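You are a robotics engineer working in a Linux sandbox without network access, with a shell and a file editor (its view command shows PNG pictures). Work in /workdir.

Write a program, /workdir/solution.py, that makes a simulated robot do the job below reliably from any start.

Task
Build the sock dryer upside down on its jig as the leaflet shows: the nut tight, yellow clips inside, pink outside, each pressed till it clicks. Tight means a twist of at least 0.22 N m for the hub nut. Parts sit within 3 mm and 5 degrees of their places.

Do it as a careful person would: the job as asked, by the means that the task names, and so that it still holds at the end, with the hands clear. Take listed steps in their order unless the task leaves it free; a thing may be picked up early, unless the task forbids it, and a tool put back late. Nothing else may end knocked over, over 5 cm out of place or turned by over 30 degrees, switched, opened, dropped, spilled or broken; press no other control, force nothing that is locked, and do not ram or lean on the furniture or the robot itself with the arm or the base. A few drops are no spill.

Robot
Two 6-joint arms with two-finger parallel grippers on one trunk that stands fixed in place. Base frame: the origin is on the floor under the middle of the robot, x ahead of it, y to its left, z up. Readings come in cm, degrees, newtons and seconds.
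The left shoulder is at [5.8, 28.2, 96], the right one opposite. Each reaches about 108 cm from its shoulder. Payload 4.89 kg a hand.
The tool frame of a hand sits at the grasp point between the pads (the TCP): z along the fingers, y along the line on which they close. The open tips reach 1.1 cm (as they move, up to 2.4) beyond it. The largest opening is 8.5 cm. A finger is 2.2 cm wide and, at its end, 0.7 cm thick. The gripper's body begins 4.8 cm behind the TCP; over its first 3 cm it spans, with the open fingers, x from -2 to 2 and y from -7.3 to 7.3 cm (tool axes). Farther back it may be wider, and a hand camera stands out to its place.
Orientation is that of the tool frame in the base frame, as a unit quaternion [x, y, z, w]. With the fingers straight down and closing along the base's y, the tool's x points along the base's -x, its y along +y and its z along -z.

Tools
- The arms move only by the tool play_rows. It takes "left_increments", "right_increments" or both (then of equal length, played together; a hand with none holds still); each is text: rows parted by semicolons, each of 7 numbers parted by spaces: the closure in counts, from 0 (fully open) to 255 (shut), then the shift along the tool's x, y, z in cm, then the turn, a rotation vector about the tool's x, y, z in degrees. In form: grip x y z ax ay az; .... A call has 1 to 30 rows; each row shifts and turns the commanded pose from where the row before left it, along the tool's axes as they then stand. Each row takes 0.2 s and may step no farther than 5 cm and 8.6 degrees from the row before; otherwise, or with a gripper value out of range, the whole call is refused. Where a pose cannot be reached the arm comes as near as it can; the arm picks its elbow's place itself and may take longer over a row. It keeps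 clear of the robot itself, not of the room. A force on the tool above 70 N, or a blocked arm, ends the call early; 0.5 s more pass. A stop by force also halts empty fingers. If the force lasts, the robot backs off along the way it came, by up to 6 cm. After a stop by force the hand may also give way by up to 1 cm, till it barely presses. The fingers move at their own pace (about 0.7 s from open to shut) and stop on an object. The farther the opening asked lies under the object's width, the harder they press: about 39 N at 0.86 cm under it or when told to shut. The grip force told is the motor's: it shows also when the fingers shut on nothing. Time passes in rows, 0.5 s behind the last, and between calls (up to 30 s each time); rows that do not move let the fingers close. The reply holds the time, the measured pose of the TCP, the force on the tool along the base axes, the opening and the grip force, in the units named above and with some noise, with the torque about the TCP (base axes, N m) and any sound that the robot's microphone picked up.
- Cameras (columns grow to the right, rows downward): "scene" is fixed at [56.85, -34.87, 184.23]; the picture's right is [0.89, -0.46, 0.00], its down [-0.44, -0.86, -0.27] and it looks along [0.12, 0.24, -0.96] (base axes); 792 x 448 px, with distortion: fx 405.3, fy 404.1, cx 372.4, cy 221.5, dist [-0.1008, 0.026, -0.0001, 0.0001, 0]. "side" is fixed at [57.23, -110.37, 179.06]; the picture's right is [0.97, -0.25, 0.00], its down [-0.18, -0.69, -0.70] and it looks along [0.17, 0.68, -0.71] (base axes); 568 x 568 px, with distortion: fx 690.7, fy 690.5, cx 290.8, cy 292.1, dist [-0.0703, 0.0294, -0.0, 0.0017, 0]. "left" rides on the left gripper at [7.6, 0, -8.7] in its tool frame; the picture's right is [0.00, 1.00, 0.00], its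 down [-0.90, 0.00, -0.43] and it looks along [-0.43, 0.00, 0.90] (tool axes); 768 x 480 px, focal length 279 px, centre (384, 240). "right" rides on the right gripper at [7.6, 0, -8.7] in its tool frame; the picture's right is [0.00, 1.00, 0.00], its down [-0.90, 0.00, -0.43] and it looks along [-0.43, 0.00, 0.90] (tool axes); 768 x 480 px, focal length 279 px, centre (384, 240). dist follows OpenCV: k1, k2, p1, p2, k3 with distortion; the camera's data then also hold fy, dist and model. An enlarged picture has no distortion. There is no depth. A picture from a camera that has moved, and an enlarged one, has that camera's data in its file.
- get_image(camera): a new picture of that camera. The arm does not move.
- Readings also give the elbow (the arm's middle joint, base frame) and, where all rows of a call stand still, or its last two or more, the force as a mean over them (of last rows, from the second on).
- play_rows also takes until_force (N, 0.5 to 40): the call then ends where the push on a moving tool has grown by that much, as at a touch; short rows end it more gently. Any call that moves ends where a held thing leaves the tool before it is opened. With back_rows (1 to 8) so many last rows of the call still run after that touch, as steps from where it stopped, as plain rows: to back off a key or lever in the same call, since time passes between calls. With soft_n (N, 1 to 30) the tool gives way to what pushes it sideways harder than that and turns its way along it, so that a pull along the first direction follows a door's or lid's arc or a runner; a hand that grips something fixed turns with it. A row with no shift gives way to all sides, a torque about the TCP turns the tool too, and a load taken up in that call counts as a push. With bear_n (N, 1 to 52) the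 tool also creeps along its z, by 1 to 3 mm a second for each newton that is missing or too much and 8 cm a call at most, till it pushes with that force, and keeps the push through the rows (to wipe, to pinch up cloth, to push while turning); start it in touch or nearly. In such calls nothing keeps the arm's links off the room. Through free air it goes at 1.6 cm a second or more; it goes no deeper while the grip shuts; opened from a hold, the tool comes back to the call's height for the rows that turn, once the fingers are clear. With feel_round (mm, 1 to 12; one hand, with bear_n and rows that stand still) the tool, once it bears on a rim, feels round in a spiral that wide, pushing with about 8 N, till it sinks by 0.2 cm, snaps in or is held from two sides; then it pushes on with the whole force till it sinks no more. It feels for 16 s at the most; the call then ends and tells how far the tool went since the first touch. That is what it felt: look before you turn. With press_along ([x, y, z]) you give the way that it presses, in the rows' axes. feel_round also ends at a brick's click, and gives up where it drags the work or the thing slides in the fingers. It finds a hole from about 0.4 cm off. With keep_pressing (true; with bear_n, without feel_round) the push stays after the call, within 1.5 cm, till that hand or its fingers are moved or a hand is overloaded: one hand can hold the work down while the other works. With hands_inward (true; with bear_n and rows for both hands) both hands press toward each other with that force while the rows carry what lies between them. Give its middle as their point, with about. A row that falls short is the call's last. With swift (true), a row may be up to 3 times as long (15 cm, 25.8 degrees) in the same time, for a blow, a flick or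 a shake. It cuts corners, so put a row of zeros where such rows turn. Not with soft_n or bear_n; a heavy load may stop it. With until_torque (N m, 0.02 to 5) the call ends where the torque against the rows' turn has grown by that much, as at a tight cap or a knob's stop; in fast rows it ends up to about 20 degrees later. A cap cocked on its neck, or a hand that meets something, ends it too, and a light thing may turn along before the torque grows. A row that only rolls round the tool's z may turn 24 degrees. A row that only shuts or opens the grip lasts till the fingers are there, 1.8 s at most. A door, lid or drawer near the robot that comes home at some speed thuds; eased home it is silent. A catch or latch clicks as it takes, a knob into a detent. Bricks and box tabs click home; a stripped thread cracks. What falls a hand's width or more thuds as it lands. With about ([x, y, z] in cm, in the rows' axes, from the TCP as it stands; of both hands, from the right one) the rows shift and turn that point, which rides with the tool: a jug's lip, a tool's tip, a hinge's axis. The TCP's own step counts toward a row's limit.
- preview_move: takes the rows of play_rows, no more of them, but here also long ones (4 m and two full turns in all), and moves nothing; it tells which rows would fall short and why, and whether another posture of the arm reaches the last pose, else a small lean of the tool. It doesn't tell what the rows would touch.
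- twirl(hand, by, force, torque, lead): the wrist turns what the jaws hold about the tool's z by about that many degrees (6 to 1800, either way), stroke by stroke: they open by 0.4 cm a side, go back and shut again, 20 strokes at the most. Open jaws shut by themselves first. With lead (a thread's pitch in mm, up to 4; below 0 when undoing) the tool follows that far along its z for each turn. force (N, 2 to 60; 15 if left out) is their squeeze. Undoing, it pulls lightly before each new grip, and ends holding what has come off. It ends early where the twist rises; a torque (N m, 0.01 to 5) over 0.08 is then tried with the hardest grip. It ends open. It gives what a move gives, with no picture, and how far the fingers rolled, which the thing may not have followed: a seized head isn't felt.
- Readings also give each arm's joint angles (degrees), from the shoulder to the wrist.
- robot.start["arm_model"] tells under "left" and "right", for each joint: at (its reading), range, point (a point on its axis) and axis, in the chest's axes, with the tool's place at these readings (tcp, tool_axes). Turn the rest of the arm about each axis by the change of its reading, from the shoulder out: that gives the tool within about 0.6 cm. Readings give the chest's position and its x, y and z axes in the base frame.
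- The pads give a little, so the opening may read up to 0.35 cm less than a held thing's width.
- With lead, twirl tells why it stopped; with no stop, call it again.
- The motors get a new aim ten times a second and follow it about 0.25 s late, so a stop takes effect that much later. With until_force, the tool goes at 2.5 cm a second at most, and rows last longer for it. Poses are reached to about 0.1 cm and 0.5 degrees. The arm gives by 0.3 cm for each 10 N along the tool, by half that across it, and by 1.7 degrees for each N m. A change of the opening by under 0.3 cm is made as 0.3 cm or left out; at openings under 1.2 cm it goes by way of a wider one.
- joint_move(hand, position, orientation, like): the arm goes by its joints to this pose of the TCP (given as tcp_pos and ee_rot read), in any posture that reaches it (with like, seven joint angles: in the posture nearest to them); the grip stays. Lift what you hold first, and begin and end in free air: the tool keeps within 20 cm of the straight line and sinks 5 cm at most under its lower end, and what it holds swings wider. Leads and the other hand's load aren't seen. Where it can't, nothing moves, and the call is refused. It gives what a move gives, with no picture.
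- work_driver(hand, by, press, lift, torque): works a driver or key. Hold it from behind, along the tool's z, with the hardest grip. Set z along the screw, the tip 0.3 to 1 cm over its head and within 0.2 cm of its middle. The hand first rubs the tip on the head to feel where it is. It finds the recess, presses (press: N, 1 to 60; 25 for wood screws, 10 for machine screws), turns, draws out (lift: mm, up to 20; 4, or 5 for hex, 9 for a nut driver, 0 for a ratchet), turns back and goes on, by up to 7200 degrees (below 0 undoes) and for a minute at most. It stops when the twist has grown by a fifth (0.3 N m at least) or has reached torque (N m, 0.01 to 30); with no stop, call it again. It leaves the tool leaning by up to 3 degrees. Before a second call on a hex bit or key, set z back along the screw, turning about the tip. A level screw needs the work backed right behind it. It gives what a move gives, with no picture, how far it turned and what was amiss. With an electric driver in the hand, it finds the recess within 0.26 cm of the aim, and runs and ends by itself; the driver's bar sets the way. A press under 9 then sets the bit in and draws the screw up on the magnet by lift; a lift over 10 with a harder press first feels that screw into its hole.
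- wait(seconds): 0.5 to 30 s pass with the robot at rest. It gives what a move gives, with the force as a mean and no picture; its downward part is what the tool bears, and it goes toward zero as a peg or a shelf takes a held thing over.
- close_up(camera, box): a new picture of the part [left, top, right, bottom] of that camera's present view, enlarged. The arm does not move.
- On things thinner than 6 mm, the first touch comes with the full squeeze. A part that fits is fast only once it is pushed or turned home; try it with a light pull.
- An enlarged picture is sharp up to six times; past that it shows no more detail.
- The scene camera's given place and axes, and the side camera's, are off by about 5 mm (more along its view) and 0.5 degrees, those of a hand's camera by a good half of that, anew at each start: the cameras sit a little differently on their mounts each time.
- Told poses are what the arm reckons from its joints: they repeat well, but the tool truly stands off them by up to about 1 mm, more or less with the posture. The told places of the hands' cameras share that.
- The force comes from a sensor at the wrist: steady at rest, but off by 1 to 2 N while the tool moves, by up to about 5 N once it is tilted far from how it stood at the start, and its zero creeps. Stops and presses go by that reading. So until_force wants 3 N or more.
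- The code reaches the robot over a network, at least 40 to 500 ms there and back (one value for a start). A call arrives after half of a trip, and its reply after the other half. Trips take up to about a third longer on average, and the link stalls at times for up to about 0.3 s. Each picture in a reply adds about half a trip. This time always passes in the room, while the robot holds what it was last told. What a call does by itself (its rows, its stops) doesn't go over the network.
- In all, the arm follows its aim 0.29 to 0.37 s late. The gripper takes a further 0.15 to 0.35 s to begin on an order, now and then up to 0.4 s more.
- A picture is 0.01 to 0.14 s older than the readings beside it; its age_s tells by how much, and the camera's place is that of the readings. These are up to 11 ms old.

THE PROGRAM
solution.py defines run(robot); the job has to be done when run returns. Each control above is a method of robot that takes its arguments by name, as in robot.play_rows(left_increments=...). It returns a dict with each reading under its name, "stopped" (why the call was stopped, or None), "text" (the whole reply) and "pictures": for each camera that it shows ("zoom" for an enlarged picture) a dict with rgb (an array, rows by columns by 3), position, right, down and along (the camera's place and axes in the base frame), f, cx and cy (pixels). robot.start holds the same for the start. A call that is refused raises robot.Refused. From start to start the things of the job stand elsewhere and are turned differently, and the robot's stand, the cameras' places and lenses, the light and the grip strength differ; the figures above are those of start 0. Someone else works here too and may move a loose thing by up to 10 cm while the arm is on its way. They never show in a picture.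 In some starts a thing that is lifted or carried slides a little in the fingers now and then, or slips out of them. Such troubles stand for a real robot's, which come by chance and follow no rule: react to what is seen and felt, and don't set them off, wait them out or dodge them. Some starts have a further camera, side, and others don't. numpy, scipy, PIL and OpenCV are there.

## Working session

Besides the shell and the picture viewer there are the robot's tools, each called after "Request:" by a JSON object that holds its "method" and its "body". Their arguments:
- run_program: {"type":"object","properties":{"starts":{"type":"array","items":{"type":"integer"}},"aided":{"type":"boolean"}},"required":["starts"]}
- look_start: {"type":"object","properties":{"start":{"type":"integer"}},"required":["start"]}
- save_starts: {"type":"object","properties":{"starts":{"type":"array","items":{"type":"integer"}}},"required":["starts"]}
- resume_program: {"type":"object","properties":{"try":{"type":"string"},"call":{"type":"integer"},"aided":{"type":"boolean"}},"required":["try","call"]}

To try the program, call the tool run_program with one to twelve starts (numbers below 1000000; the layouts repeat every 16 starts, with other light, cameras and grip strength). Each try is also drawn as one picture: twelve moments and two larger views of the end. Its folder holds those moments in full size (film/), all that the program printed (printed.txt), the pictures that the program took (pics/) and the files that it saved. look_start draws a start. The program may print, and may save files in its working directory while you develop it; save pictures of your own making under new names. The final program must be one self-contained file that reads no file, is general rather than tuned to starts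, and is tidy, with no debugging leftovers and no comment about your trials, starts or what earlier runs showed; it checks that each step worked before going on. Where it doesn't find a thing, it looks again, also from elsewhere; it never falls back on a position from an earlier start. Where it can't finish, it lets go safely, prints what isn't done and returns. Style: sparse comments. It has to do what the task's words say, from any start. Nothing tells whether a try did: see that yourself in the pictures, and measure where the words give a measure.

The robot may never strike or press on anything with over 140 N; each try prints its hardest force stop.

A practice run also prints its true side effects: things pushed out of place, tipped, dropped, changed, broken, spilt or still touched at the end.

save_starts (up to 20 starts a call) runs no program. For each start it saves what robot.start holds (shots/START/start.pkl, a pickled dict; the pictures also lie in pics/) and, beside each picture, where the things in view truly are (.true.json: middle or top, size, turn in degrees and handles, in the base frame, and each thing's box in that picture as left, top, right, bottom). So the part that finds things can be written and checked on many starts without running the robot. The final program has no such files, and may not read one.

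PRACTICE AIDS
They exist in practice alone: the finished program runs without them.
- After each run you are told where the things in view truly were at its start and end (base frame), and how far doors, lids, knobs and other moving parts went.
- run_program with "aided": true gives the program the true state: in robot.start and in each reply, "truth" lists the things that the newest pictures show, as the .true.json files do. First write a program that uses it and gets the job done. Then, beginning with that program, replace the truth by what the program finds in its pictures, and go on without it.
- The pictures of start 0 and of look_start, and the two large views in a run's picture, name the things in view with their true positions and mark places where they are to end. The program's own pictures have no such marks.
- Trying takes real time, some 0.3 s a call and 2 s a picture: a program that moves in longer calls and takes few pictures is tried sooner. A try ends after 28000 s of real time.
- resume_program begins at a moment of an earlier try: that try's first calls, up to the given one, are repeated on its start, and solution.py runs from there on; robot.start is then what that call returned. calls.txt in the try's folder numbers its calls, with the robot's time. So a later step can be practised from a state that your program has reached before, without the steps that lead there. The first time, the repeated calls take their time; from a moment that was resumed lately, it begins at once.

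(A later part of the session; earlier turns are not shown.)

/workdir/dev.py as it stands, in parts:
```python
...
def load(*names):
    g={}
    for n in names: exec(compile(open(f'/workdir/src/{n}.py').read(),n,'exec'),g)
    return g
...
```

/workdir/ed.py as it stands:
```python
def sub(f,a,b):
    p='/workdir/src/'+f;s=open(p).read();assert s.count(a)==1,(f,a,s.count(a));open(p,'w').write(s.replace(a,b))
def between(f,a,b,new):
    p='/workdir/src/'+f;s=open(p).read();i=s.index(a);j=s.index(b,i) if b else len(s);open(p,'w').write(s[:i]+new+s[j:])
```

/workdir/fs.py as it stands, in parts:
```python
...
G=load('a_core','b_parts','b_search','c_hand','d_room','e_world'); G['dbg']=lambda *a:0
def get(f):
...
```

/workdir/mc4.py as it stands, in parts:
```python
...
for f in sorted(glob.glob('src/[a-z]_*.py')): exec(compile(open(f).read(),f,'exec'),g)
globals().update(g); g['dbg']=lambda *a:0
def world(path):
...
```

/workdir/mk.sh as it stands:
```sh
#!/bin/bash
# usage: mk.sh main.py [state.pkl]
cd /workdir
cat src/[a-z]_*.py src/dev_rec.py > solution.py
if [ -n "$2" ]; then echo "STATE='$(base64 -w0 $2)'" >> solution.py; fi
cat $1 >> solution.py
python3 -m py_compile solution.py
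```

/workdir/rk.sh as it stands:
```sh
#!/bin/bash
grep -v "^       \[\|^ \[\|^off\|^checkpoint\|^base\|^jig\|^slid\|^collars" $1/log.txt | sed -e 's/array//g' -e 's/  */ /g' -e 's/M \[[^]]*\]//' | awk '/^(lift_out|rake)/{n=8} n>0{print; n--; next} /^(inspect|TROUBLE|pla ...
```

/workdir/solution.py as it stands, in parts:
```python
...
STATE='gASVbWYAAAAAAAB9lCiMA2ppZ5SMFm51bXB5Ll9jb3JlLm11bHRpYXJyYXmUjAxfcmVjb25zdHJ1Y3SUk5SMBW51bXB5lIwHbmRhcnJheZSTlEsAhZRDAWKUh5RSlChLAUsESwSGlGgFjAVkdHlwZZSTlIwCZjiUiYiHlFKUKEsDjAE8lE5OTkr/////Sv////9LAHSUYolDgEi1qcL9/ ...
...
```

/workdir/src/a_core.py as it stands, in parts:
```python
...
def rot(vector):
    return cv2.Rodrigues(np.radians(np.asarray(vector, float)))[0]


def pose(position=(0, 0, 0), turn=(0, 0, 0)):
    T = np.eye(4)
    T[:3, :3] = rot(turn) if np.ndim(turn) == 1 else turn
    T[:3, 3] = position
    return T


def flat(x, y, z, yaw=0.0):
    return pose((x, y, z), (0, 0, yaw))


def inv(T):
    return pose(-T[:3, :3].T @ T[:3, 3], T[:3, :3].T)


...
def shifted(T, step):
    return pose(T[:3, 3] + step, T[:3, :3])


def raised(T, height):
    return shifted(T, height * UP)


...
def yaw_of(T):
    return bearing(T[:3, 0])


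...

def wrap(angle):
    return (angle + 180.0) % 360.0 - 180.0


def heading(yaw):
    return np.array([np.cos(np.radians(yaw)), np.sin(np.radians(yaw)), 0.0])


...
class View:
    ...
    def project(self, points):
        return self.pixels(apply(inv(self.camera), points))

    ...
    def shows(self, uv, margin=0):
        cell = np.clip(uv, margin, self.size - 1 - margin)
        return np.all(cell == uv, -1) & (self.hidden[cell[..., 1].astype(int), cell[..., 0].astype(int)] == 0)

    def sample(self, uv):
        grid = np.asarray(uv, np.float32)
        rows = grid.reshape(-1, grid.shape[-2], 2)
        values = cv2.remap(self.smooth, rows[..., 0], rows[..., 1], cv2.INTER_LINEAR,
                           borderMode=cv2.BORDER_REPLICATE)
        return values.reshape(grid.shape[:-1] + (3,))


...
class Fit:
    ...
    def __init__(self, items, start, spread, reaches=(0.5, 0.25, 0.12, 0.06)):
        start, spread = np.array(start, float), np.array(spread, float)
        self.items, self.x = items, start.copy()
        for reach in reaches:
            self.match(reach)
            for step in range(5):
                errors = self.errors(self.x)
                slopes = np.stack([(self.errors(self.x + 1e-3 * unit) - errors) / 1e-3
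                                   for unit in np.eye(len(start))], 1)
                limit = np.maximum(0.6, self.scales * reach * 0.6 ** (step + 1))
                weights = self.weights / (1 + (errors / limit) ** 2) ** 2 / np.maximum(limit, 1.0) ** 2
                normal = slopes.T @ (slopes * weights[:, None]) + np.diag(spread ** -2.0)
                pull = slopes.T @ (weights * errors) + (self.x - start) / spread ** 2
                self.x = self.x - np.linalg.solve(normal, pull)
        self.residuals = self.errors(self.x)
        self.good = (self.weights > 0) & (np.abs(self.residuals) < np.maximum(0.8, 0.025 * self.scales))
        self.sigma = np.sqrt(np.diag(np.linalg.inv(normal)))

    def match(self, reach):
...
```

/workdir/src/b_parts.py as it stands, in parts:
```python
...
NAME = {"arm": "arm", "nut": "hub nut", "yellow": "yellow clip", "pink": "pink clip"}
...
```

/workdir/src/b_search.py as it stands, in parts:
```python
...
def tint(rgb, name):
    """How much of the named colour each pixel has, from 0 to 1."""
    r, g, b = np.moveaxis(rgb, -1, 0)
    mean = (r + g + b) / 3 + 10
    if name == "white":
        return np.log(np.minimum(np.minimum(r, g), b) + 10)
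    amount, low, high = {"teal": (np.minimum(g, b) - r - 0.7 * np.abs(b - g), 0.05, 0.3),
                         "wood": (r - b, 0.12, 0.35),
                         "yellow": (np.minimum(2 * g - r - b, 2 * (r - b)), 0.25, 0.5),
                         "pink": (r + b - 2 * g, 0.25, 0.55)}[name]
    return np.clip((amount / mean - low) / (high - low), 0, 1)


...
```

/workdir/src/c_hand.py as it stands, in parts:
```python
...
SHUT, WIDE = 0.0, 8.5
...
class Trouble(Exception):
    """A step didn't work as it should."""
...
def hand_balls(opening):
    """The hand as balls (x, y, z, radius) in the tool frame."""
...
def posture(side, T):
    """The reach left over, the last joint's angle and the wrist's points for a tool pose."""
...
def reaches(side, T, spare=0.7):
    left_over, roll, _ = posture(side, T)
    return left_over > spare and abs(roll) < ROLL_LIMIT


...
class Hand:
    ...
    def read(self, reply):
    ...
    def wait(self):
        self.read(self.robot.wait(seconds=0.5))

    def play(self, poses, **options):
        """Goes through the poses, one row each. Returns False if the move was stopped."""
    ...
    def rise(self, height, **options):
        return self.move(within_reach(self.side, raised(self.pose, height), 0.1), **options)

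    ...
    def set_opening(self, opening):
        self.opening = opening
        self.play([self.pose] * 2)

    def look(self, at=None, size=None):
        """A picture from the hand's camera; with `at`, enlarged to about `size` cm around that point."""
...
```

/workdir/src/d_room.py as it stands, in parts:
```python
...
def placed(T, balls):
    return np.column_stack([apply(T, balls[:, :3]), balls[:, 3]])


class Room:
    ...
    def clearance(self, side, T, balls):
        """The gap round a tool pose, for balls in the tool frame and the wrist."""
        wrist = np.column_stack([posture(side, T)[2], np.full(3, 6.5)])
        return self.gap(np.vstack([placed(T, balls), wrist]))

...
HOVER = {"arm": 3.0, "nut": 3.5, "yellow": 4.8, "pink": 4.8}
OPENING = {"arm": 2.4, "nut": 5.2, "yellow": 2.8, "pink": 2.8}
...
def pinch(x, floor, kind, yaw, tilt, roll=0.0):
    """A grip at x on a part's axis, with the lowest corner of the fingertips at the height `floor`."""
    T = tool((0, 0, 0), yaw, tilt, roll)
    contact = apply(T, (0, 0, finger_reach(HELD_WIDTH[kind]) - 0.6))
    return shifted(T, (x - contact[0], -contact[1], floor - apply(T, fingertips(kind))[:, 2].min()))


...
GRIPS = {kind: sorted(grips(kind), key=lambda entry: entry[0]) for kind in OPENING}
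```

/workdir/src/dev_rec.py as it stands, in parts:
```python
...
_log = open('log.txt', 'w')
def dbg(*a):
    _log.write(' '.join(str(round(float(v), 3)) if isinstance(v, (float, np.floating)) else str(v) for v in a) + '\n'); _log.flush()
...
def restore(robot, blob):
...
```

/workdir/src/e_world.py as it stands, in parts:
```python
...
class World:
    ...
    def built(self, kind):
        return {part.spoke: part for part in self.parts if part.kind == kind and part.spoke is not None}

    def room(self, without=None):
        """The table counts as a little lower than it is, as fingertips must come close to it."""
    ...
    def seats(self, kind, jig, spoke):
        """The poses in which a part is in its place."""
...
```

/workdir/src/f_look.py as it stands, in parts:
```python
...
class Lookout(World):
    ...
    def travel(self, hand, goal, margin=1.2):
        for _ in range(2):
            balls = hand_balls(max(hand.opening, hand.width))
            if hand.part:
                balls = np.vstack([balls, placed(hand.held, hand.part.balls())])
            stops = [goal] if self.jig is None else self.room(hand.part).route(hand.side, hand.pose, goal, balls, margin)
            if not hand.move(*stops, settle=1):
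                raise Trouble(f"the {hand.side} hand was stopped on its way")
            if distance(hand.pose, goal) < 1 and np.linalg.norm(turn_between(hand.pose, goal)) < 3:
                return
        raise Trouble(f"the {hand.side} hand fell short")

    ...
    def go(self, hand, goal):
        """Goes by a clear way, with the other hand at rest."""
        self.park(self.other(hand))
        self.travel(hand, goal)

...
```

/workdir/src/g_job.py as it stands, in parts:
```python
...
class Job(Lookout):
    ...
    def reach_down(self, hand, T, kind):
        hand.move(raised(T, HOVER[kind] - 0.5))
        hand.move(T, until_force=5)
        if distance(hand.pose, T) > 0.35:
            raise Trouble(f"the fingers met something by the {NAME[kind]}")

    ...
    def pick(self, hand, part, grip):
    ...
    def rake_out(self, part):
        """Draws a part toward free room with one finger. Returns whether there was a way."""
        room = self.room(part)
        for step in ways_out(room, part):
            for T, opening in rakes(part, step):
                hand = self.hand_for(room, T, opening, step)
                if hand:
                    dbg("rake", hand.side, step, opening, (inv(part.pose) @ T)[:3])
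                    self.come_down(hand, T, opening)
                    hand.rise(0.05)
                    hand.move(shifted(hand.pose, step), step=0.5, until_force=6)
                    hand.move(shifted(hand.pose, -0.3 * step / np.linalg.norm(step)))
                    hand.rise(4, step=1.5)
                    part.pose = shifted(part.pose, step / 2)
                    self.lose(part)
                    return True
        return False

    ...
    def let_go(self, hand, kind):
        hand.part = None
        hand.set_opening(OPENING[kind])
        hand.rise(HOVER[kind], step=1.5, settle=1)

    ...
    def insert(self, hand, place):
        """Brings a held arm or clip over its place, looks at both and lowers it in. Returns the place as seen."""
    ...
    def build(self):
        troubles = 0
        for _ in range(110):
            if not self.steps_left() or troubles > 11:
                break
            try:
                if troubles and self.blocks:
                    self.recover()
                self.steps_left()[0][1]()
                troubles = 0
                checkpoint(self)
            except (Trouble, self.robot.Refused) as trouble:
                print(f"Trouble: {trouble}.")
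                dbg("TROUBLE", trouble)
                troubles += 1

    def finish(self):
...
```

Request:
{"method": "resume_program", "body": {"try": "035_start58", "call": 468}}

```text
start 58: the program ran to its end; ended at 1314 s after 94 calls; force stops 0; side effects: none; picture: runs/040_start58/film.png
truly, at the start (base frame, cm): dryer arm middle [66.9, 12.9, 74.7], turned 83.0 degrees; dryer arm middle [71.9, -39.5, 74.7], turned 96.0 degrees; dryer arm middle [71.0, 20.7, 74.7], turned 88.0 degrees; dryer arm middle [70.6, -24.8, 74.7], turned -18.0 degrees; dryer arm middle [99.6, 11.3, 74.7], turned 3.0 degrees; dryer arm middle [102.6, -53.9, 74.7], turned 0.0 degrees; hub nut middle [78.3, 22.0, 75.2], turned -88.0 degrees; yellow sock clip middle [85.0, 28.0, 78.0], turned -90.0 degrees; yellow sock clip middle [85.0, 22.5, 78.0], turned -90.0 degrees; yellow sock clip middle [85.0, 17.0, 78.0], turned -90.0 degrees; yellow sock clip middle [90.6, 28.0, 78.0], turned -90.0 degrees; yellow sock clip middle [90.6, 22.5, 78.0], turned -90.0 degrees; yellow sock clip middle [90.6, 17.0, 78.0], turned -90.0 degrees; pink sock clip middle [85.0, -35.0, 78.0], turned -90.0 degrees; pink sock clip middle [85.0, -40.5, 78.0], turned -90.0 degrees; pink sock clip middle [85.0, -46.0, 78.0], turned -90.0 degrees
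truly, at the end (base frame, cm): dryer arm middle [75.7, -4.5, 76.3], turned 149.0 degrees; dryer arm middle [83.2, -17.7, 76.3], turned -90.0 degrees; dryer arm middle [90.9, -4.7, 76.3], turned 30.0 degrees; dryer arm middle [75.7, -13.3, 76.3], turned -151.0 degrees; dryer arm middle [90.8, -13.4, 76.3], turned -31.0 degrees; dryer arm middle [83.4, -0.2, 76.3], turned 90.0 degrees; hub nut middle [83.3, -8.9, 78.0], turned 15.0 degrees; yellow sock clip middle [75.5, -4.3, 79.4], turned 149.0 degrees; yellow sock clip middle [83.4, 0.1, 79.4], turned -90.0 degrees; yellow sock clip middle [91.2, -4.5, 79.4], turned -150.0 degrees; yellow sock clip middle [90.6, 28.0, 78.0], turned -90.0 degrees; yellow sock clip middle [83.2, -18.0, 79.4], turned 90.0 degrees; yellow sock clip middle [91.1, -13.5, 79.4], turned -30.0 degrees; pink sock clip middle [85.0, -35.0, 78.0], turned -90.0 degrees; pink sock clip middle [85.0, -40.5, 78.0], turned -90.0 degrees; pink sock clip middle [85.0, -46.0, 78.0], turned -90.0 degrees
Trouble: the yellow clip lay awkwardly and must be laid down anew.
Trouble: the yellow clip lay awkwardly and must be laid down anew.
```

```bash
cd /workdir; ./rk.sh $(ls -d runs/* | tail -1) | head -60
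```

```text
inspect yellow [81.835 0.817 75.5 ] (([[-0.114, 0.987, -0.114, 82.06 ],
plan yellow inf left False
rake left [-2.5 4.33 0. ] 5.5 [[-0.311 -0.156 0.937 -1.418]
 #14 play_ l t 1137.8 [79.57, -0.92, 81.27] F [-0.8, 0.6, -0.2]  w 5.47 0.1 
 #15 play_ l t 1139.3 [79.56, -1.01, 79.68] F [-0.8, 0.8, -0.5]  w 5.47 0.1 
 #16 play_ l t 1141.6 [79.61, -0.97, 77.19] F [-1.2, 0.2, 0.6]  w 5.47 0.2 {'until_force': 5} ["stopped in row 1 (left hand): the 
 #17 play_ l t 1142.7 [79.61, -0.97, 77.19] F [-1.5, 0.6, 0.3]  w 5.47 0.3 
 #18 play_ l t 1145.6 [77.14, 3.25, 77.47] F [0.1, -3.0, 3.6]  w 5.55 2.6 {'until_force': 6} 
 #19 play_ l t 1146.8 [77.36, 3.11, 77.41] F [-0.2, -0.2, 2.5]  w 5.51 1.0 
 #20 play_ l t 1148.3 [77.31, 3.09, 81.22] F [-1.3, 0.9, -1.1]  w 5.47 0.1 
TROUBLE the yellow clip lay awkwardly and must be laid down anew
inspect yellow [80.836 3. 75.5 ] (([[ 0.011, -0.976, -0.218, 81.658],
plan yellow inf left False
rake left [-2.5 4.33 0. ] 5.5 [[ 0.053 0.094 -0.994 1.709]
 #35 play_ l t 1187.5 [79.09, 1.88, 81.04] F [-0.8, 0.2, -0.5]  w 5.47 0.1 
 #36 play_ l t 1188.8 [78.96, 1.91, 79.53] F [-1.4, 0.6, -0.8]  w 5.47 0.0 
 #37 play_ l t 1190.7 [79.0, 1.9, 77.03] F [-0.2, 0.1, -1.7]  w 5.47 0.0 {'until_force': 5} 
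 #38 play_ l t 1191.9 [79.01, 1.91, 77.04] F [0.0, 0.1, -1.4]  w 5.47 0.0 
 #39 play_ l t 1194.8 [76.51, 6.24, 77.13] F [-0.7, 1.1, -0.9]  w 5.47 0.0 {'until_force': 6} 
 #40 play_ l t 1195.9 [76.68, 5.98, 77.13] F [0.2, 1.1, -1.0]  w 5.47 0.0 
 #41 play_ l t 1197.4 [76.65, 6.0, 81.09] F [-0.2, 0.2, -1.2]  w 5.47 0.0 
TROUBLE the yellow clip lay awkwardly and must be laid down anew
inspect yellow [78.812 5.205 75.5 ] (([[ 0.098, 0.517, -0.85 , 83.153],
plan yellow 11.136 left (([-2.082, -0. , 4.785]), ([ 0.569, -0. , 0.822]), ([ 0.822, 0. , -0.569]), ([85.003, 17.061, 74.6 ]), Non
plan yellow 1.556 left (([0. , 0. , 5.8]), ([-0.985, 0. , -0.174]), ([ 0.174, 0. , -0.985]), ([75.403, -4.303, 76. ]), 150)
```

```bash
cd /workdir; cat > /tmp/e.py <<'EOF'
from ed import *
sub('g_job.py','                    hand.rise(0.05)\n','')
EOF
PYTHONPATH=. python3 /tmp/e.py; cat fs.py | head -40; ls sets | wc -l; cat /tmp/h.py; cat /tmp/sets2.py; ls shots/0 shots/0/pics
```

```text
"""fallen-fit test sets"""
import sys,glob,pickle,time
from dev import *; from mont import mont
G=load('a_core','b_parts','b_search','c_hand','d_room','e_world'); G['dbg']=lambda *a:0
def get(f):
    s=pickle.load(open(f,'rb')); vs=[]
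    for d in s['views']:
        v=G['View'].__new__(G['View']); v.__dict__.update(d); v.rgb=v.rgb.astype(np.float32); v.smooth=cv2.GaussianBlur(v.rgb,(0,0),0.8); vs.append(v)
    w=G['World'](); w.jig,w.leaflet,w.blocks=(s['world'][k] for k in ('jig','leaflet','blocks'))
    for x in s['world']['parts']:
        p=G['Part'](x['kind'],x['pose']); p.__dict__.update(x); w.parts.append(p)
    s['views'],s['world']=vs,w
    return s
def describe(s,T):
    if T is None: return 'none'
    p=G['Part'](s['kind'],T); mid=p.middle(); out='mid %s lean %5.1f'%(mid.round(1),G['lean_of'](T))
    if s['kind']!='nut':
        sf=p.surface(); out+=' low %.2f gap %.2f'%(sf[:,2].min()-74,s['world'].room().gap(np.column_stack([sf,np.zeros(len(sf))])))
    if s['truth']:
        x=min((t for t in s['truth'] if s['kind'] in t['name']),key=lambda t:np.linalg.norm(mid-t['centre']))
        out+=' T %.2f %.0f'%(np.linalg.norm(mid-x['centre']),G['lean_of'](T)-x['tilt'])
    return out
if __name__=='__main__':
    for f in sorted(glob.glob('sets/*')):
        s=get(f); print(f[5:-4],s['kind'][0],'%.2f'%(s['share'] or 0),describe(s,s['place']))
60
import sys; sys.path.insert(0,'/workdir')
from fs import *
for f in sys.argv[1:]:
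    s=get(f); t=time.time(); T,fit=G['fit_fallen'](s['views'],s['kind'],s['near'],s['world'].room())
    same=T is not None and s['place'] is not None and np.linalg.norm(G['Part'](s['kind'],T).middle()-G['Part'](s['kind'],s['place']).middle())<0.15
    print(f[5:-4],s['kind'][0],'%.2f>%.2f'%(s['share'] or 0,fit.share() if fit else 0),'%.0fs'%(time.time()-t),'same' if same else describe(s,T),flush=True)
import sys; sys.path.insert(0,'/workdir')
from rp import replay
import pickle, numpy as np, io, contextlib, os
os.makedirs('/workdir/sets',exist_ok=True)
run=sys.argv[1].rstrip('/')
def patch(G,robot):
    ff=G['fit_fallen']
    def f(views,kind,near,*a,**k):
        r=ff(views,kind,near,*a,**k)
        job=sys._getframe(1).f_locals['self']
        tr=robot.__dict__.get('truth'); tr=tr and (tr['things'] if isinstance(tr,dict) else tr)
        vs=[{**{a:b for a,b in v.__dict__.items() if a!='smooth'},'rgb':v.rgb.astype('u1')} for v in views]
        w=dict(jig=job.jig,leaflet=job.leaflet,blocks=job.blocks,parts=[dict(p.__dict__) for p in job.parts])
        pickle.dump(dict(views=vs,kind=kind,near=near,place=r[0],share=r[1] and r[1].share(),truth=tr,n=robot.n,world=w),open('/workdir/sets/%s_%03d.pkl'%(run.split('/')[-1],robot.n),'wb'))
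        return r
    G['fit_fallen']=f
with contextlib.redirect_stdout(io.StringIO()): replay(run,patch)
shots/0:
pics
start.pkl

shots/0/pics:
000_left.json
000_left.png
000_left.true.json
000_right.json
000_right.png
000_right.true.json
000_scene.json
000_scene.png
000_scene.true.json
000_side.json
000_side.png
000_side.true.json
```

```bash
cd /workdir; cat > /tmp/k.py <<'EOF'
import sys; sys.path.insert(0,'/workdir')
from fs import *
def cands(rgb):
    r,g,b=np.moveaxis(rgb,-1,0); m=(r+g+b)/3+10
    return [np.minimum(2*g-r-b,2*(r-b))/m, np.minimum((g-b)-0.5*(r-g),2*(r-b))/m]
rows=[]
for f in sorted(glob.glob('sets/*')):
    s=get(f)
    J=s['world'].jig
    for v in s['views']:
        wp=G['apply'](J,[r*G['heading'](a)+(0,0,0.8) for a in (60,120,180,240,300) for r in (7,9,11,14)]); wu=v.project(wp); wk=v.shows(wu,3)
        w=[np.percentile(c,60) for c in cands(v.sample(wu)[wk])] if wk.sum()>=5 else [np.nan]*2
        y=[np.nan]*2
        if s['kind']=='yellow' and (s['share'] or 0)>0.55:
            uv=v.project(G['apply'](s['place'],[(x,0,z) for z in np.arange(2.2,6.2,0.2) for x in (-0.2,0.2)])); ok=v.shows(uv)
            if ok.sum()>=5: y=[np.percentile(c,30) for c in cands(v.sample(uv)[ok])]
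        rows.append(y+w)
rows=np.array(rows); print(np.nanpercentile(rows,[0,5,50,95,100],axis=0).round(2))
out=[]
for k in range(36):
    st=pickle.load(open(f'shots/{k}/start.pkl','rb')); v=G['View'](st['pictures']['scene'])
    pl=G['Overhead']([v],74.8,half=(25,65)); c=cands(pl.rgb[0]); 
    j=G['search_jig'](v)[0]; loc=G['apply'](G['inv'](j),pl.points); wood=(G['hexagon'](loc[...,0],loc[...,1])<-1)&(G['tint'](pl.rgb[0],'wood')>.5)
    out.append([np.percentile(x[wood],99) for x in c]+[np.median(x) for x in c]+[np.sort(x.ravel())[-300] for x in c])
print(np.percentile(out,[0,5,50,95,100],axis=0).round(2))
EOF
python3 /tmp/k.py
```

```text
[[ 0.27  0.32 -0.05  0.04]
 [ 0.38  0.42  0.01  0.12]
 [ 0.51  0.59  0.08  0.14]
 [ 0.63  0.69  0.11  0.16]
 [ 0.65  0.71  0.11  0.18]]Traceback (most recent call last):
  File "/tmp/k.py", line 23, in <module>
    j=G['search_jig'](v)[0]; loc=G['apply'](G['inv'](j),pl.points); wood=(G['hexagon'](loc[...,0],loc[...,1])<-1)&(G['tint'](pl.rgb[0],'wood')>.5)
      ~~~~~~~~~~~~~~~~~~^^^
IndexError: list index out of range
```

```bash
cd /workdir; sed -i "s/    j=G\['search_jig'\](v)\[0\];/    js=G['search_jig'](v)\n    if not js: continue\n    j=js[0];/" /tmp/k.py; python3 /tmp/k.py | tail -5; cat > /tmp/l.py <<'EOF'
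import pickle,cv2,numpy as np
ims=[cv2.resize(pickle.load(open(f'/workdir/shots/{k}/start.pkl','rb'))['pictures']['scene']['rgb'][...,::-1],None,fx=.33,fy=.33,interpolation=cv2.INTER_AREA) for k in range(36)]
cv2.imwrite('/workdir/v/all.png',np.vstack([np.hstack(ims[i:i+6]) for i in range(0,36,6)]))
EOF
python3 /tmp/l.py
```

```text
[[ 0.04  0.13 -0.31 -0.31  0.28  0.37]
 [ 0.05  0.14 -0.27 -0.27  0.29  0.4 ]
 [ 0.09  0.17 -0.09 -0.09  0.38  0.49]
 [ 0.13  0.2   0.01  0.01  0.48  0.59]
 [ 0.15  0.21  0.03  0.03  0.49  0.59]]
```

View /workdir/v/all.png

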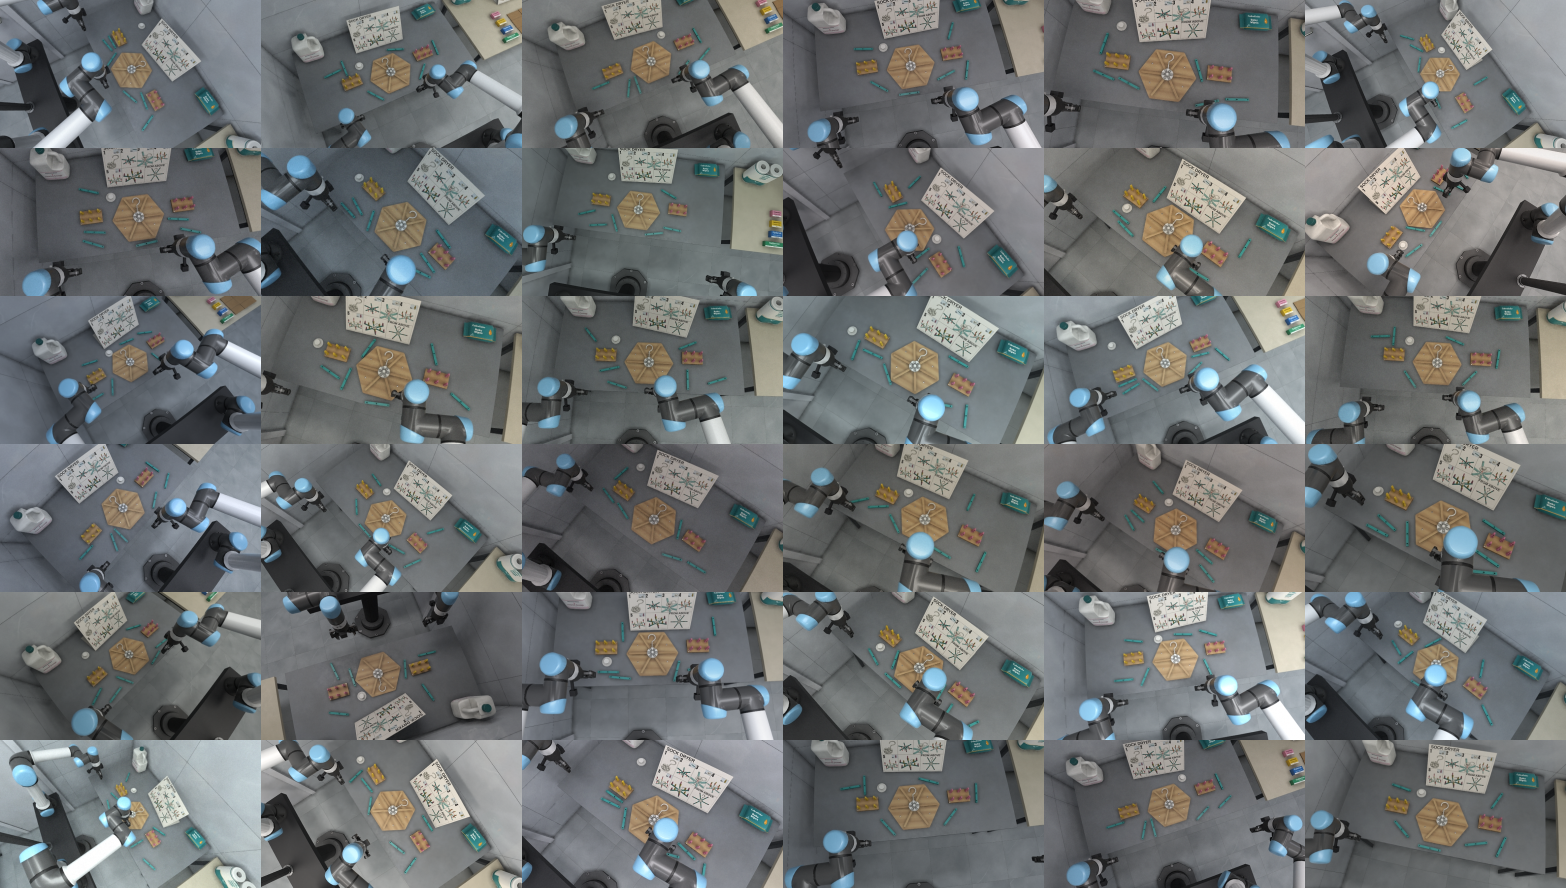

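```bash
cd /workdir; cat > /tmp/e.py <<'EOF'
from ed import *
sub('b_search.py','"yellow": (np.minimum(2 * g - r - b, 2 * (r - b)), 0.25, 0.5),','"yellow": (np.minimum(1.5 * g - 0.5 * r - b, 2 * (r - b)), 0.2, 0.42),')
EOF
PYTHONPATH=. python3 /tmp/e.py; Y=$(python3 fs.py | awk '$2=="y"{print "sets/"$1".pkl"}'); echo $Y | wc -w; echo $Y | tr ' ' '\n' | xargs -P2 -n 6 python3 /tmp/h.py 2>&1 | sort
```

```text
30
026_start0_358 y 0.78>0.77 4s same
028_start7_022 y 0.66>0.71 4s same
028_start7_073 y 0.61>0.63 4s same
028_start7_143 y 0.55>0.57 4s same
028_start7_162 y 0.73>0.75 4s same
028_start7_202 y 0.57>0.55 4s same
028_start7_247 y 0.67>0.67 4s same
028_start7_291 y 0.75>0.62 4s same
028_start7_335 y 0.56>0.56 4s same
028_start7_367 y 0.61>0.64 4s same
028_start7_430 y 0.67>0.68 4s same
029_start7_024 y 0.58>0.57 4s same
029_start7_046 y 0.73>0.68 4s same
029_start7_066 y 0.70>0.63 4s same
029_start7_085 y 0.61>0.57 4s same
029_start7_167 y 0.58>0.58 4s same
029_start7_218 y 0.60>0.61 4s same
034_start54_287 y 0.63>0.62 4s same
035_start55_394 y 0.66>0.66 4s same
035_start55_440 y 0.71>0.71 4s same
035_start58_394 y 0.60>0.60 4s same
035_start58_416 y 0.63>0.63 4s same
035_start58_439 y 0.81>0.81 4s same
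035_start58_476 y 0.41>0.64 4s mid [81.7  1.1 75.7] lean  97.6 low 0.89 gap 0.05
035_start58_501 y 0.51>0.59 4s mid [81.7  1.1 75.8] lean  96.6 low 0.95 gap 0.06
035_start58_520 y 0.51>0.61 4s mid [81.8  1.1 75.7] lean  97.6 low 0.87 gap 0.02
035_start58_541 y 0.40>0.62 3s mid [81.8  1.1 75.7] lean  97.3 low 0.89 gap 0.01
035_start58_564 y 0.38>0.58 4s mid [81.8  1.1 75.7] lean  97.2 low 0.92 gap 0.02
035_start58_584 y 0.38>0.50 16s mid [81.8  1.1 75.7] lean  98.3 low 0.88 gap 0.01
035_start58_605 y 0.37>0.59 4s mid [81.8  1.1 75.7] lean  97.4 low 0.87 gap 0.02
```

```bash
cd /workdir; grep -n "^tight\|^dryer\|^checkpoint" runs/035_start58/log.txt | sed -n 8,32p | cut -c1-110; grep -B9 "^tight" runs/035_start58/log.txt | cut -c1-130; cat > t8.py <<'EOF'
def main(robot):
    job=restore(robot,STATE)
    part=job.built("nut")[0]; hand=job.hands[0]
    seat = job.seats("nut", hand.jig, 0)[0]
    grip = min((grip for cost, grip in GRIPS["nut"] if cost == 0), key=lambda grip: abs(posture(hand.side, seat @ grip)[1] + 40))
    hand.opening = OPENING["nut"]
    job.go(hand, raised(seat @ grip, HOVER["nut"]))
    job.reach_down(hand, seat@grip, "nut")
    def tell(s):
        hand.wait(); hand.look(); tr=robot.truth; tr=tr['things'] if isinstance(tr,dict) else tr
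        dbg('EXP',s,round(yaw_of(hand.pose),2),round(hand.torque[2]-rest,3),[x['yaw'] for x in tr if 'nut' in x['name']],[x['yaw'] for x in tr if 'arm' in x['name']])
    hand.wait(); rest=hand.torque[2]; tell('open')
    job.pinch(hand,'nut'); tell('shut')
    for k in range(14):
        hand.play([hand.pose@flat(0,0,0,0.8)]); tell(k)
        if hand.torque[2]-rest>0.6: break
    job.let_go(hand,'nut'); tell('end')
EOF
./mk.sh t8.py runs/035_start58/state_290.pkl
```

```text
259:checkpoint 155
288:checkpoint 174
335:checkpoint 207
344:checkpoint 214
353:checkpoint 221
364:tight 0.44
367:checkpoint 232
370:dryer [ 0.041  0.052 -0.802  1.265 -0.796  0.298  2.421  1.57   1.294] [0.973 0.75  0.714 0.865 0.902 0.79
380:checkpoint 242
384:dryer [ 0.018  0.046 -0.734  1.289 -0.792  0.361  0.455  1.619  1.31 ] [0.973 0.75  0.69  0.865 0.902 0.79
393:checkpoint 252
396:dryer [0.014 0.042 0.044 1.233 0.134 0.293 0.439 1.562 1.26 ] [0.973 0.75  0.667 0.857 0.894 0.811 0.968 0
405:checkpoint 261
408:dryer [ 0.034  0.056 -0.835  1.265  0.165  0.309  0.426  1.173  1.427] [0.973 0.76  0.706 0.857 0.894 0.80
417:checkpoint 270
420:dryer [ 0.039  0.056 -0.813  1.28   0.219  0.317  0.439  1.17   0.596] [0.973 0.74  0.714 0.857 0.894 0.80
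429:checkpoint 279
432:dryer [ 0.024  0.055 -0.835  0.152  0.242  0.326  0.424  1.174  0.612] [0.973 0.75  0.714 0.857 0.894 0.79
441:checkpoint 288
444:dryer [ 0.025  0.057 -0.839  0.146  0.237  0.323  0.454  0.343  0.638] [0.973 0.76  0.73  0.857 0.894 0.78
446:checkpoint 290
476:checkpoint 311
508:checkpoint 333
538:checkpoint 354
568:checkpoint 375
   #223 close_up right
nut [ 0.057  0.064  0.    -0.19   0.046 -0.   ] 0.909 [0.057 0.064 0.263] 
   #224 play_ r t 550.6 [83.25, -8.9, 82.92] F [0.2, 0.5, -0.2] M [-0.09, 0.03, 0.02] w 5.24 0.0  
   #225 play_ r t 552.8 [83.35, -8.89, 79.88] F [-0.3, 0.6, 0.2] M [-0.11, -0.04, 0.03] w 5.21 0.0 {'until_force': 5} 
   #226 twirl r t 582.8 [83.27, -8.92, 79.81] F [0.3, 0.2, -0.2] M [-0.04, 0.05, 0.01] w 5.32 0.0 {'by': 720, 'lead': 2.0, 'force'
   #227 play_ r t 586.1 [83.36, -8.88, 79.65] F [0.3, 0.5, 0.2] M [-0.09, 0.03, 0.03] w 5.32 0.0 {'until_force': 5} 
   #228 wait r t 587.4 [83.37, -8.88, 79.66] F [0.1, 0.3, -0.1] M [-0.05, 0.03, 0.02] w 5.32 0.1 {'seconds': 0.5} 
   #229 play_ r t 589.4 [83.37, -8.89, 79.68] F [-0.2, 0.2, -0.9] M [0.04, -0.3, 0.02] w 3.57 41.7  
   #230 play_ r t 590.5 [83.37, -8.8, 79.71] F [-0.8, 2.3, 0.1] M [-0.03, 0.02, 0.46] w 3.57 42.4  
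tight 0.44
```

Request:
{"method": "resume_program", "body": {"try": "035_start58", "call": 290, "aided": true}}

```text
start 58: the program ran to its end; ended at 803 s after 57 calls; force stops 0; side effects: none; picture: runs/041_start58/film.png
truly, at the start (base frame, cm): dryer arm middle [66.9, 12.9, 74.7], turned 83.0 degrees; dryer arm middle [71.9, -39.5, 74.7], turned 96.0 degrees; dryer arm middle [71.0, 20.7, 74.7], turned 88.0 degrees; dryer arm middle [70.6, -24.8, 74.7], turned -18.0 degrees; dryer arm middle [99.6, 11.3, 74.7], turned 3.0 degrees; dryer arm middle [102.6, -53.9, 74.7], turned 0.0 degrees; hub nut middle [78.3, 22.0, 75.2], turned -88.0 degrees; yellow sock clip middle [85.0, 28.0, 78.0], turned -90.0 degrees; yellow sock clip middle [85.0, 22.5, 78.0], turned -90.0 degrees; yellow sock clip middle [85.0, 17.0, 78.0], turned -90.0 degrees; yellow sock clip middle [90.6, 28.0, 78.0], turned -90.0 degrees; yellow sock clip middle [90.6, 22.5, 78.0], turned -90.0 degrees; yellow sock clip middle [90.6, 17.0, 78.0], turned -90.0 degrees; pink sock clip middle [85.0, -35.0, 78.0], turned -90.0 degrees; pink sock clip middle [85.0, -40.5, 78.0], turned -90.0 degrees; pink sock clip middle [85.0, -46.0, 78.0], turned -90.0 degrees
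truly, at the end (base frame, cm): dryer arm middle [75.8, -4.5, 76.3], turned 149.0 degrees; dryer arm middle [83.2, -17.7, 76.3], turned -90.0 degrees; dryer arm middle [91.0, -4.7, 76.3], turned 29.0 degrees; dryer arm middle [75.6, -13.2, 76.3], turned -151.0 degrees; dryer arm middle [90.8, -13.4, 76.3], turned -31.0 degrees; dryer arm middle [83.5, -0.2, 76.3], turned 89.0 degrees; hub nut middle [83.3, -8.9, 78.0], turned 15.0 degrees; yellow sock clip middle [85.0, 28.0, 78.0], turned -90.0 degrees; yellow sock clip middle [85.0, 22.5, 78.0], turned -90.0 degrees; yellow sock clip middle [85.0, 17.0, 78.0], turned -90.0 degrees; yellow sock clip middle [90.6, 28.0, 78.0], turned -90.0 degrees; yellow sock clip middle [90.6, 22.5, 78.0], turned -90.0 degrees; yellow sock clip middle [90.6, 17.0, 78.0], turned -90.0 degrees; pink sock clip middle [85.0, -35.0, 78.0], turned -90.0 degrees; pink sock clip middle [85.0, -40.5, 78.0], turned -90.0 degrees; pink sock clip middle [85.0, -46.0, 78.0], turned -90.0 degrees
```

```bash
cd /workdir; grep "^EXP\|Error" $(ls -d runs/* | tail -1)/log.txt
```

```text
EXP open -165.02 0.0 [15.0] [149.0, -90.0, 29.0, -150.0, -30.0, 89.0]
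EXP shut -165.03 -0.04 [15.0] [149.0, -90.0, 29.0, -150.0, -30.0, 89.0]
EXP 0 -165.28 0.43 [15.0] [149.0, -91.0, 29.0, -151.0, -31.0, 89.0]
EXP 1 -166.02 0.46 [15.0] [149.0, -91.0, 29.0, -151.0, -31.0, 89.0]
EXP 2 -166.74 0.46 [15.0] [149.0, -91.0, 29.0, -151.0, -31.0, 89.0]
EXP 3 -167.56 0.45 [15.0] [149.0, -91.0, 29.0, -151.0, -31.0, 89.0]
EXP 4 -168.36 0.43 [15.0] [149.0, -91.0, 29.0, -151.0, -31.0, 89.0]
EXP 5 -169.28 0.37 [15.0] [149.0, -91.0, 29.0, -151.0, -31.0, 89.0]
EXP 6 -170.12 0.39 [15.0] [149.0, -91.0, 29.0, -151.0, -31.0, 89.0]
EXP 7 -171.14 0.34 [15.0] [149.0, -91.0, 29.0, -151.0, -31.0, 89.0]
EXP 8 -171.5 0.35 [15.0] [149.0, -91.0, 29.0, -151.0, -31.0, 89.0]
EXP 9 -172.37 0.37 [15.0] [149.0, -91.0, 29.0, -151.0, -31.0, 89.0]
EXP 10 -173.19 0.42 [15.0] [149.0, -91.0, 29.0, -151.0, -31.0, 89.0]
EXP 11 -173.98 0.42 [15.0] [149.0, -91.0, 29.0, -151.0, -31.0, 89.0]
EXP 12 -174.74 0.45 [15.0] [149.0, -91.0, 29.0, -151.0, -31.0, 89.0]
EXP 13 -175.43 0.46 [14.0] [149.0, -91.0, 29.0, -151.0, -31.0, 89.0]
EXP end -176.45 -0.01 [15.0] [149.0, -90.0, 29.0, -151.0, -31.0, 89.0]
```

```bash
cd /workdir; cat > fin.py <<'EOF'
import ast,glob,subprocess
src=''.join(open(f).read() for f in sorted(glob.glob('/workdir/src/[a-z]_*.py')))
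drop=set()
for node in ast.walk(ast.parse(src)):
    if isinstance(node,ast.Expr):
        v=node.value.body if isinstance(node.value,ast.IfExp) else node.value
        if isinstance(v,ast.Call) and isinstance(v.func,ast.Name) and v.func.id in('dbg','checkpoint'): drop|=set(range(node.lineno,node.end_lineno+1))
out=''.join(l for i,l in enumerate(src.splitlines(True),1) if i not in drop)
out+='''

def run(robot):
    job = Job(robot)
    try:
        job.build()
    finally:
        job.finish()
'''
assert 'dbg' not in out and 'truth' not in out and 'checkpoint' not in out
open('/workdir/final.py','w').write(out); compile(out,'final','exec')
tree=ast.parse(out)
import re,collections
words=collections.Counter(re.findall(r'[A-Za-z_]\w*',out))
names={n.name for n in ast.walk(tree) if isinstance(n,(ast.FunctionDef,ast.ClassDef))}|{n.id for n in ast.walk(tree) if isinstance(n,ast.Name)}|{n.attr for n in ast.walk(tree) if isinstance(n,ast.Attribute) and isinstance(n.ctx,ast.Store)}|{a.arg for n in ast.walk(tree) if isinstance(n,ast.arguments) for a in n.args}
print('lines',out.count('\n'),'once:',sorted(n for n in names if words[n]==1),'longest',max(map(len,out.splitlines())), 'over 130:',sum(len(l)>130 for l in out.splitlines()))
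EOF
python3 fin.py; python3 -m pyflakes final.py 2>&1 | head; grep -h "TROUBLE" runs/034*/log.txt runs/035*/log.txt | sort | uniq -c | sort -rn
```

```text
lines 1997 once: ['Exception', 'callable', 'map', 'next', 'run', 'sigma', 'str', 'wrap'] longest 135 over 130: 5
python3.13: No module named pyflakes
      8 TROUBLE the right hand was stopped on its way
      7 TROUBLE the left hand was stopped on its way
      4 TROUBLE the arm isn't where it was
      3 TROUBLE the yellow clip lay awkwardly and must be laid down anew
      2 TROUBLE the yellow clip isn't where it was
      2 TROUBLE the fingers missed the yellow clip
      1 TROUBLE the pink clip lay awkwardly and must be laid down anew
      1 TROUBLE the hub nut isn't where it was
      1 TROUBLE the hub nut isn't in the hand as it should be
      1 TROUBLE no yellow clip in sight
```

```bash
cd /workdir; cat t3.py t6.py; grep -h "left the tool" runs/035*/log.txt | head -2 | cut -c100-400; python3 - <<'EOF'
import pickle
s,l=pickle.load(open('/workdir/runs/035_start58/log.pkl','rb'))
print({r.get('stopped') for n,k,r in l})
EOF
awk 'length>130{print FILENAME": "FNR": "length}' final.py
```

```text
def main(robot):
    job=restore(robot,STATE)
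    job.hands[1].opening=2.4
    job.find_again('arm')
    job.build();job.finish()
def main(robot):
    job=restore(robot,STATE)
    L,R=job.hands
    R.opening=SHUT; R.heard=''
    mid=R.pose.copy(); 
    for d in ((0,0),(0,-0.1),(0.2,0.2),(0,0.42),(-0.2,0.2),(0.2,0.05),(0,0.2)):
        R.rise(1.3,settle=1)
        R.move(shifted(mid,(*d,0.5)),settle=1); R.move(shifted(mid,(*d,0.25)),settle=1)
        R.move(shifted(mid,(*d,-1.3)),step=0.2,until_force=6)
        dbg('TRY',d,R.pose[:3,3])
        R.play([R.pose]*2,bear_n=6,feel_round=4,press_along=(-R.pose[2,:3]).round(3).tolist())
        dbg('  ->',R.pose[:3,3],R.force,[l for l in R.text.split('\n') if 'fel' in l or 'heard' in l])
        tr=robot.truth['things'] if isinstance(robot.truth,dict) else robot.truth
        R.look(); tr=robot.truth['things'] if isinstance(robot.truth,dict) else robot.truth
        dbg('  arm',[t['centre'] for t in tr if 'arm' in t['name'] and t['centre'][1]<-12])
        if 'snap' in R.heard: break
4  ['stopped in row 4 (left hand): the held thing left the tool; the commanded pose is now the measured one']
2  ['stopped in row 8 (left hand): the held thing left the tool; the commanded pose is now the measured one']
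{None, "stopped in row 5 (right hand): the force on the tool changed by as much as was asked; the commanded pose now lies on the row's line, as far along as the tool got", 'the twist at the wrist rose to the torque asked for', "stopped in row 2 (right hand): the force on the tool changed by as much as was asked; the commanded pose now lies on the row's line, as far along as the tool got", "stopped in row 8 (left hand): the force on the tool changed by as much as was asked; the commanded pose now lies on the row's line, as far along as the tool got", "stopped in row 2 (left hand): the force on the tool changed by as much as was asked; the commanded pose now lies on the row's line, as far along as the tool got", "stopped in row 6 (left hand): the force on the tool changed by as much as was asked; the commanded pose now lies on the row's line, as far along as the tool got", "stopped in row 1 (right hand): the force on the tool changed by as much as was asked; the commanded pose now lies on the row's line, as far along as the tool got", 'stopped in row 13 (left hand): the held thing left the tool; the commanded pose is now the measured one', "stopped in row 9 (right hand): the force on the tool changed by as much as was asked; the commanded pose now lies on the row's line, as far along as the tool got", "stopped in row 1 (left hand): the force on the tool changed by as much as was asked; the commanded pose now lies on the row's line, as far along as the tool got", 'stopped in row 7 (left hand): the held thing left the tool; the commanded pose is now the measured one', "stopped in row 9 (left hand): the force on the tool changed by as much as was asked; the commanded pose now lies on the row's line, as far along as the tool got", 'stopped in row 10 (left hand): the held thing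 left the tool; the commanded pose is now the measured one', "stopped in row 4 (right hand): the force on the tool changed by as much as was asked; the commanded pose now lies on the row's line, as far along as the tool got"}
final.py: 913: 132
final.py: 1096: 135
final.py: 1324: 132
final.py: 1437: 132
final.py: 1804: 133
```

```bash
cd /workdir; cat > /tmp/e.py <<'EOF'
from ed import *
sub('a_core.py','''def wrap(angle):
    return (angle + 180.0) % 360.0 - 180.0


''','')
sub('a_core.py','''        self.sigma = np.sqrt(np.diag(np.linalg.inv(normal)))
''','')
sub('dev_rec.py','def dbg(*a):','def wrap(a): return (a + 180.0) % 360.0 - 180.0\ndef dbg(*a):')
sub('f_look.py','''                raise Trouble(f"the {hand.side} hand was stopped on its way")
''','''                raise Trouble(f"the {NAME[hand.part.kind]} slipped out" if hand.part and "left the tool" in hand.stopped
                              else f"the {hand.side} hand was stopped on its way")
''')
sub('g_job.py','''            except (Trouble, self.robot.Refused) as trouble:
                print(f"Trouble: {trouble}.")
                dbg(''','''            except (Trouble, ValueError, self.robot.Refused) as trouble:
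                print(f"Trouble: {trouble}.")
                dbg(traceback.format_exc()) if isinstance(trouble, ValueError) else 0
                dbg(''')
sub('g_job.py','''            except (Trouble, self.robot.Refused) as trouble:
                print(f"Trouble: {trouble}.")
        missing''','''            except (Trouble, ValueError, self.robot.Refused) as trouble:
                print(f"Trouble: {trouble}.")
        missing''')
EOF
PYTHONPATH=. python3 /tmp/e.py; sed -i 's/^globals().update(g);/globals().update(g); wrap=lambda a:(a+180)%360-180;/' mc4.py
cat > t9.py <<'EOF'
def droppy(job, seed, chance):
    rng=np.random.default_rng(seed); pick=job.pick
    def pick2(hand, part, grip):
        was=part.fallen
        pick(hand,part,grip); kind=part.kind
        if not was and rng.random()<chance.get(kind,0):
            for _ in range(50):
                r=rng.uniform(2,14)*heading(rng.uniform(0,360)); h=rng.uniform(0,3)
                if rng.random()<0.25: r=(hand.pose[:3,3]-job.jig[:3,3])*rng.uniform(0.4,1)
                T=raised(hand.pose,1.5); T[:2,3]=job.jig[:2,3]+r[:2]
                T=pose(T[:3,3],rot((0,0,rng.uniform(-60,60)))@T[:3,:3])
                balls=np.vstack([hand_balls(2.8),placed(hand.held,hand.part.balls())])
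                for k in range(20):
                    if job.room(hand.part).clearance(hand.side,T,balls)>1.2: break
                    T=raised(T,0.7)
                T=raised(T,h)
                if reaches(hand.side,T): break
            job.go(hand,T); dbg('DROP',kind,r,T[2,3]); way=heading(rng.uniform(0,360))*rng.uniform(0.3,1.5)
            hand.opening=OPENING[kind]; hand.play([shifted(hand.pose,k*way) for k in range(1,5)])
            hand.set_opening(SHUT)
            raise Trouble('dropped')
    job.pick=pick2
    global checkpoint
    cp=checkpoint
    def checkpoint(j):
        del j.pick; cp(j); j.pick=pick2
def main(robot):
    job=Job(robot)
    droppy(job,int(abs(robot.start['left_tcp_pos'][0])*100),dict(arm=.5,nut=.6,yellow=.3,pink=.4))
    job.build();job.finish()
EOF
./mk.sh t9.py
```

```text
(no output)
```

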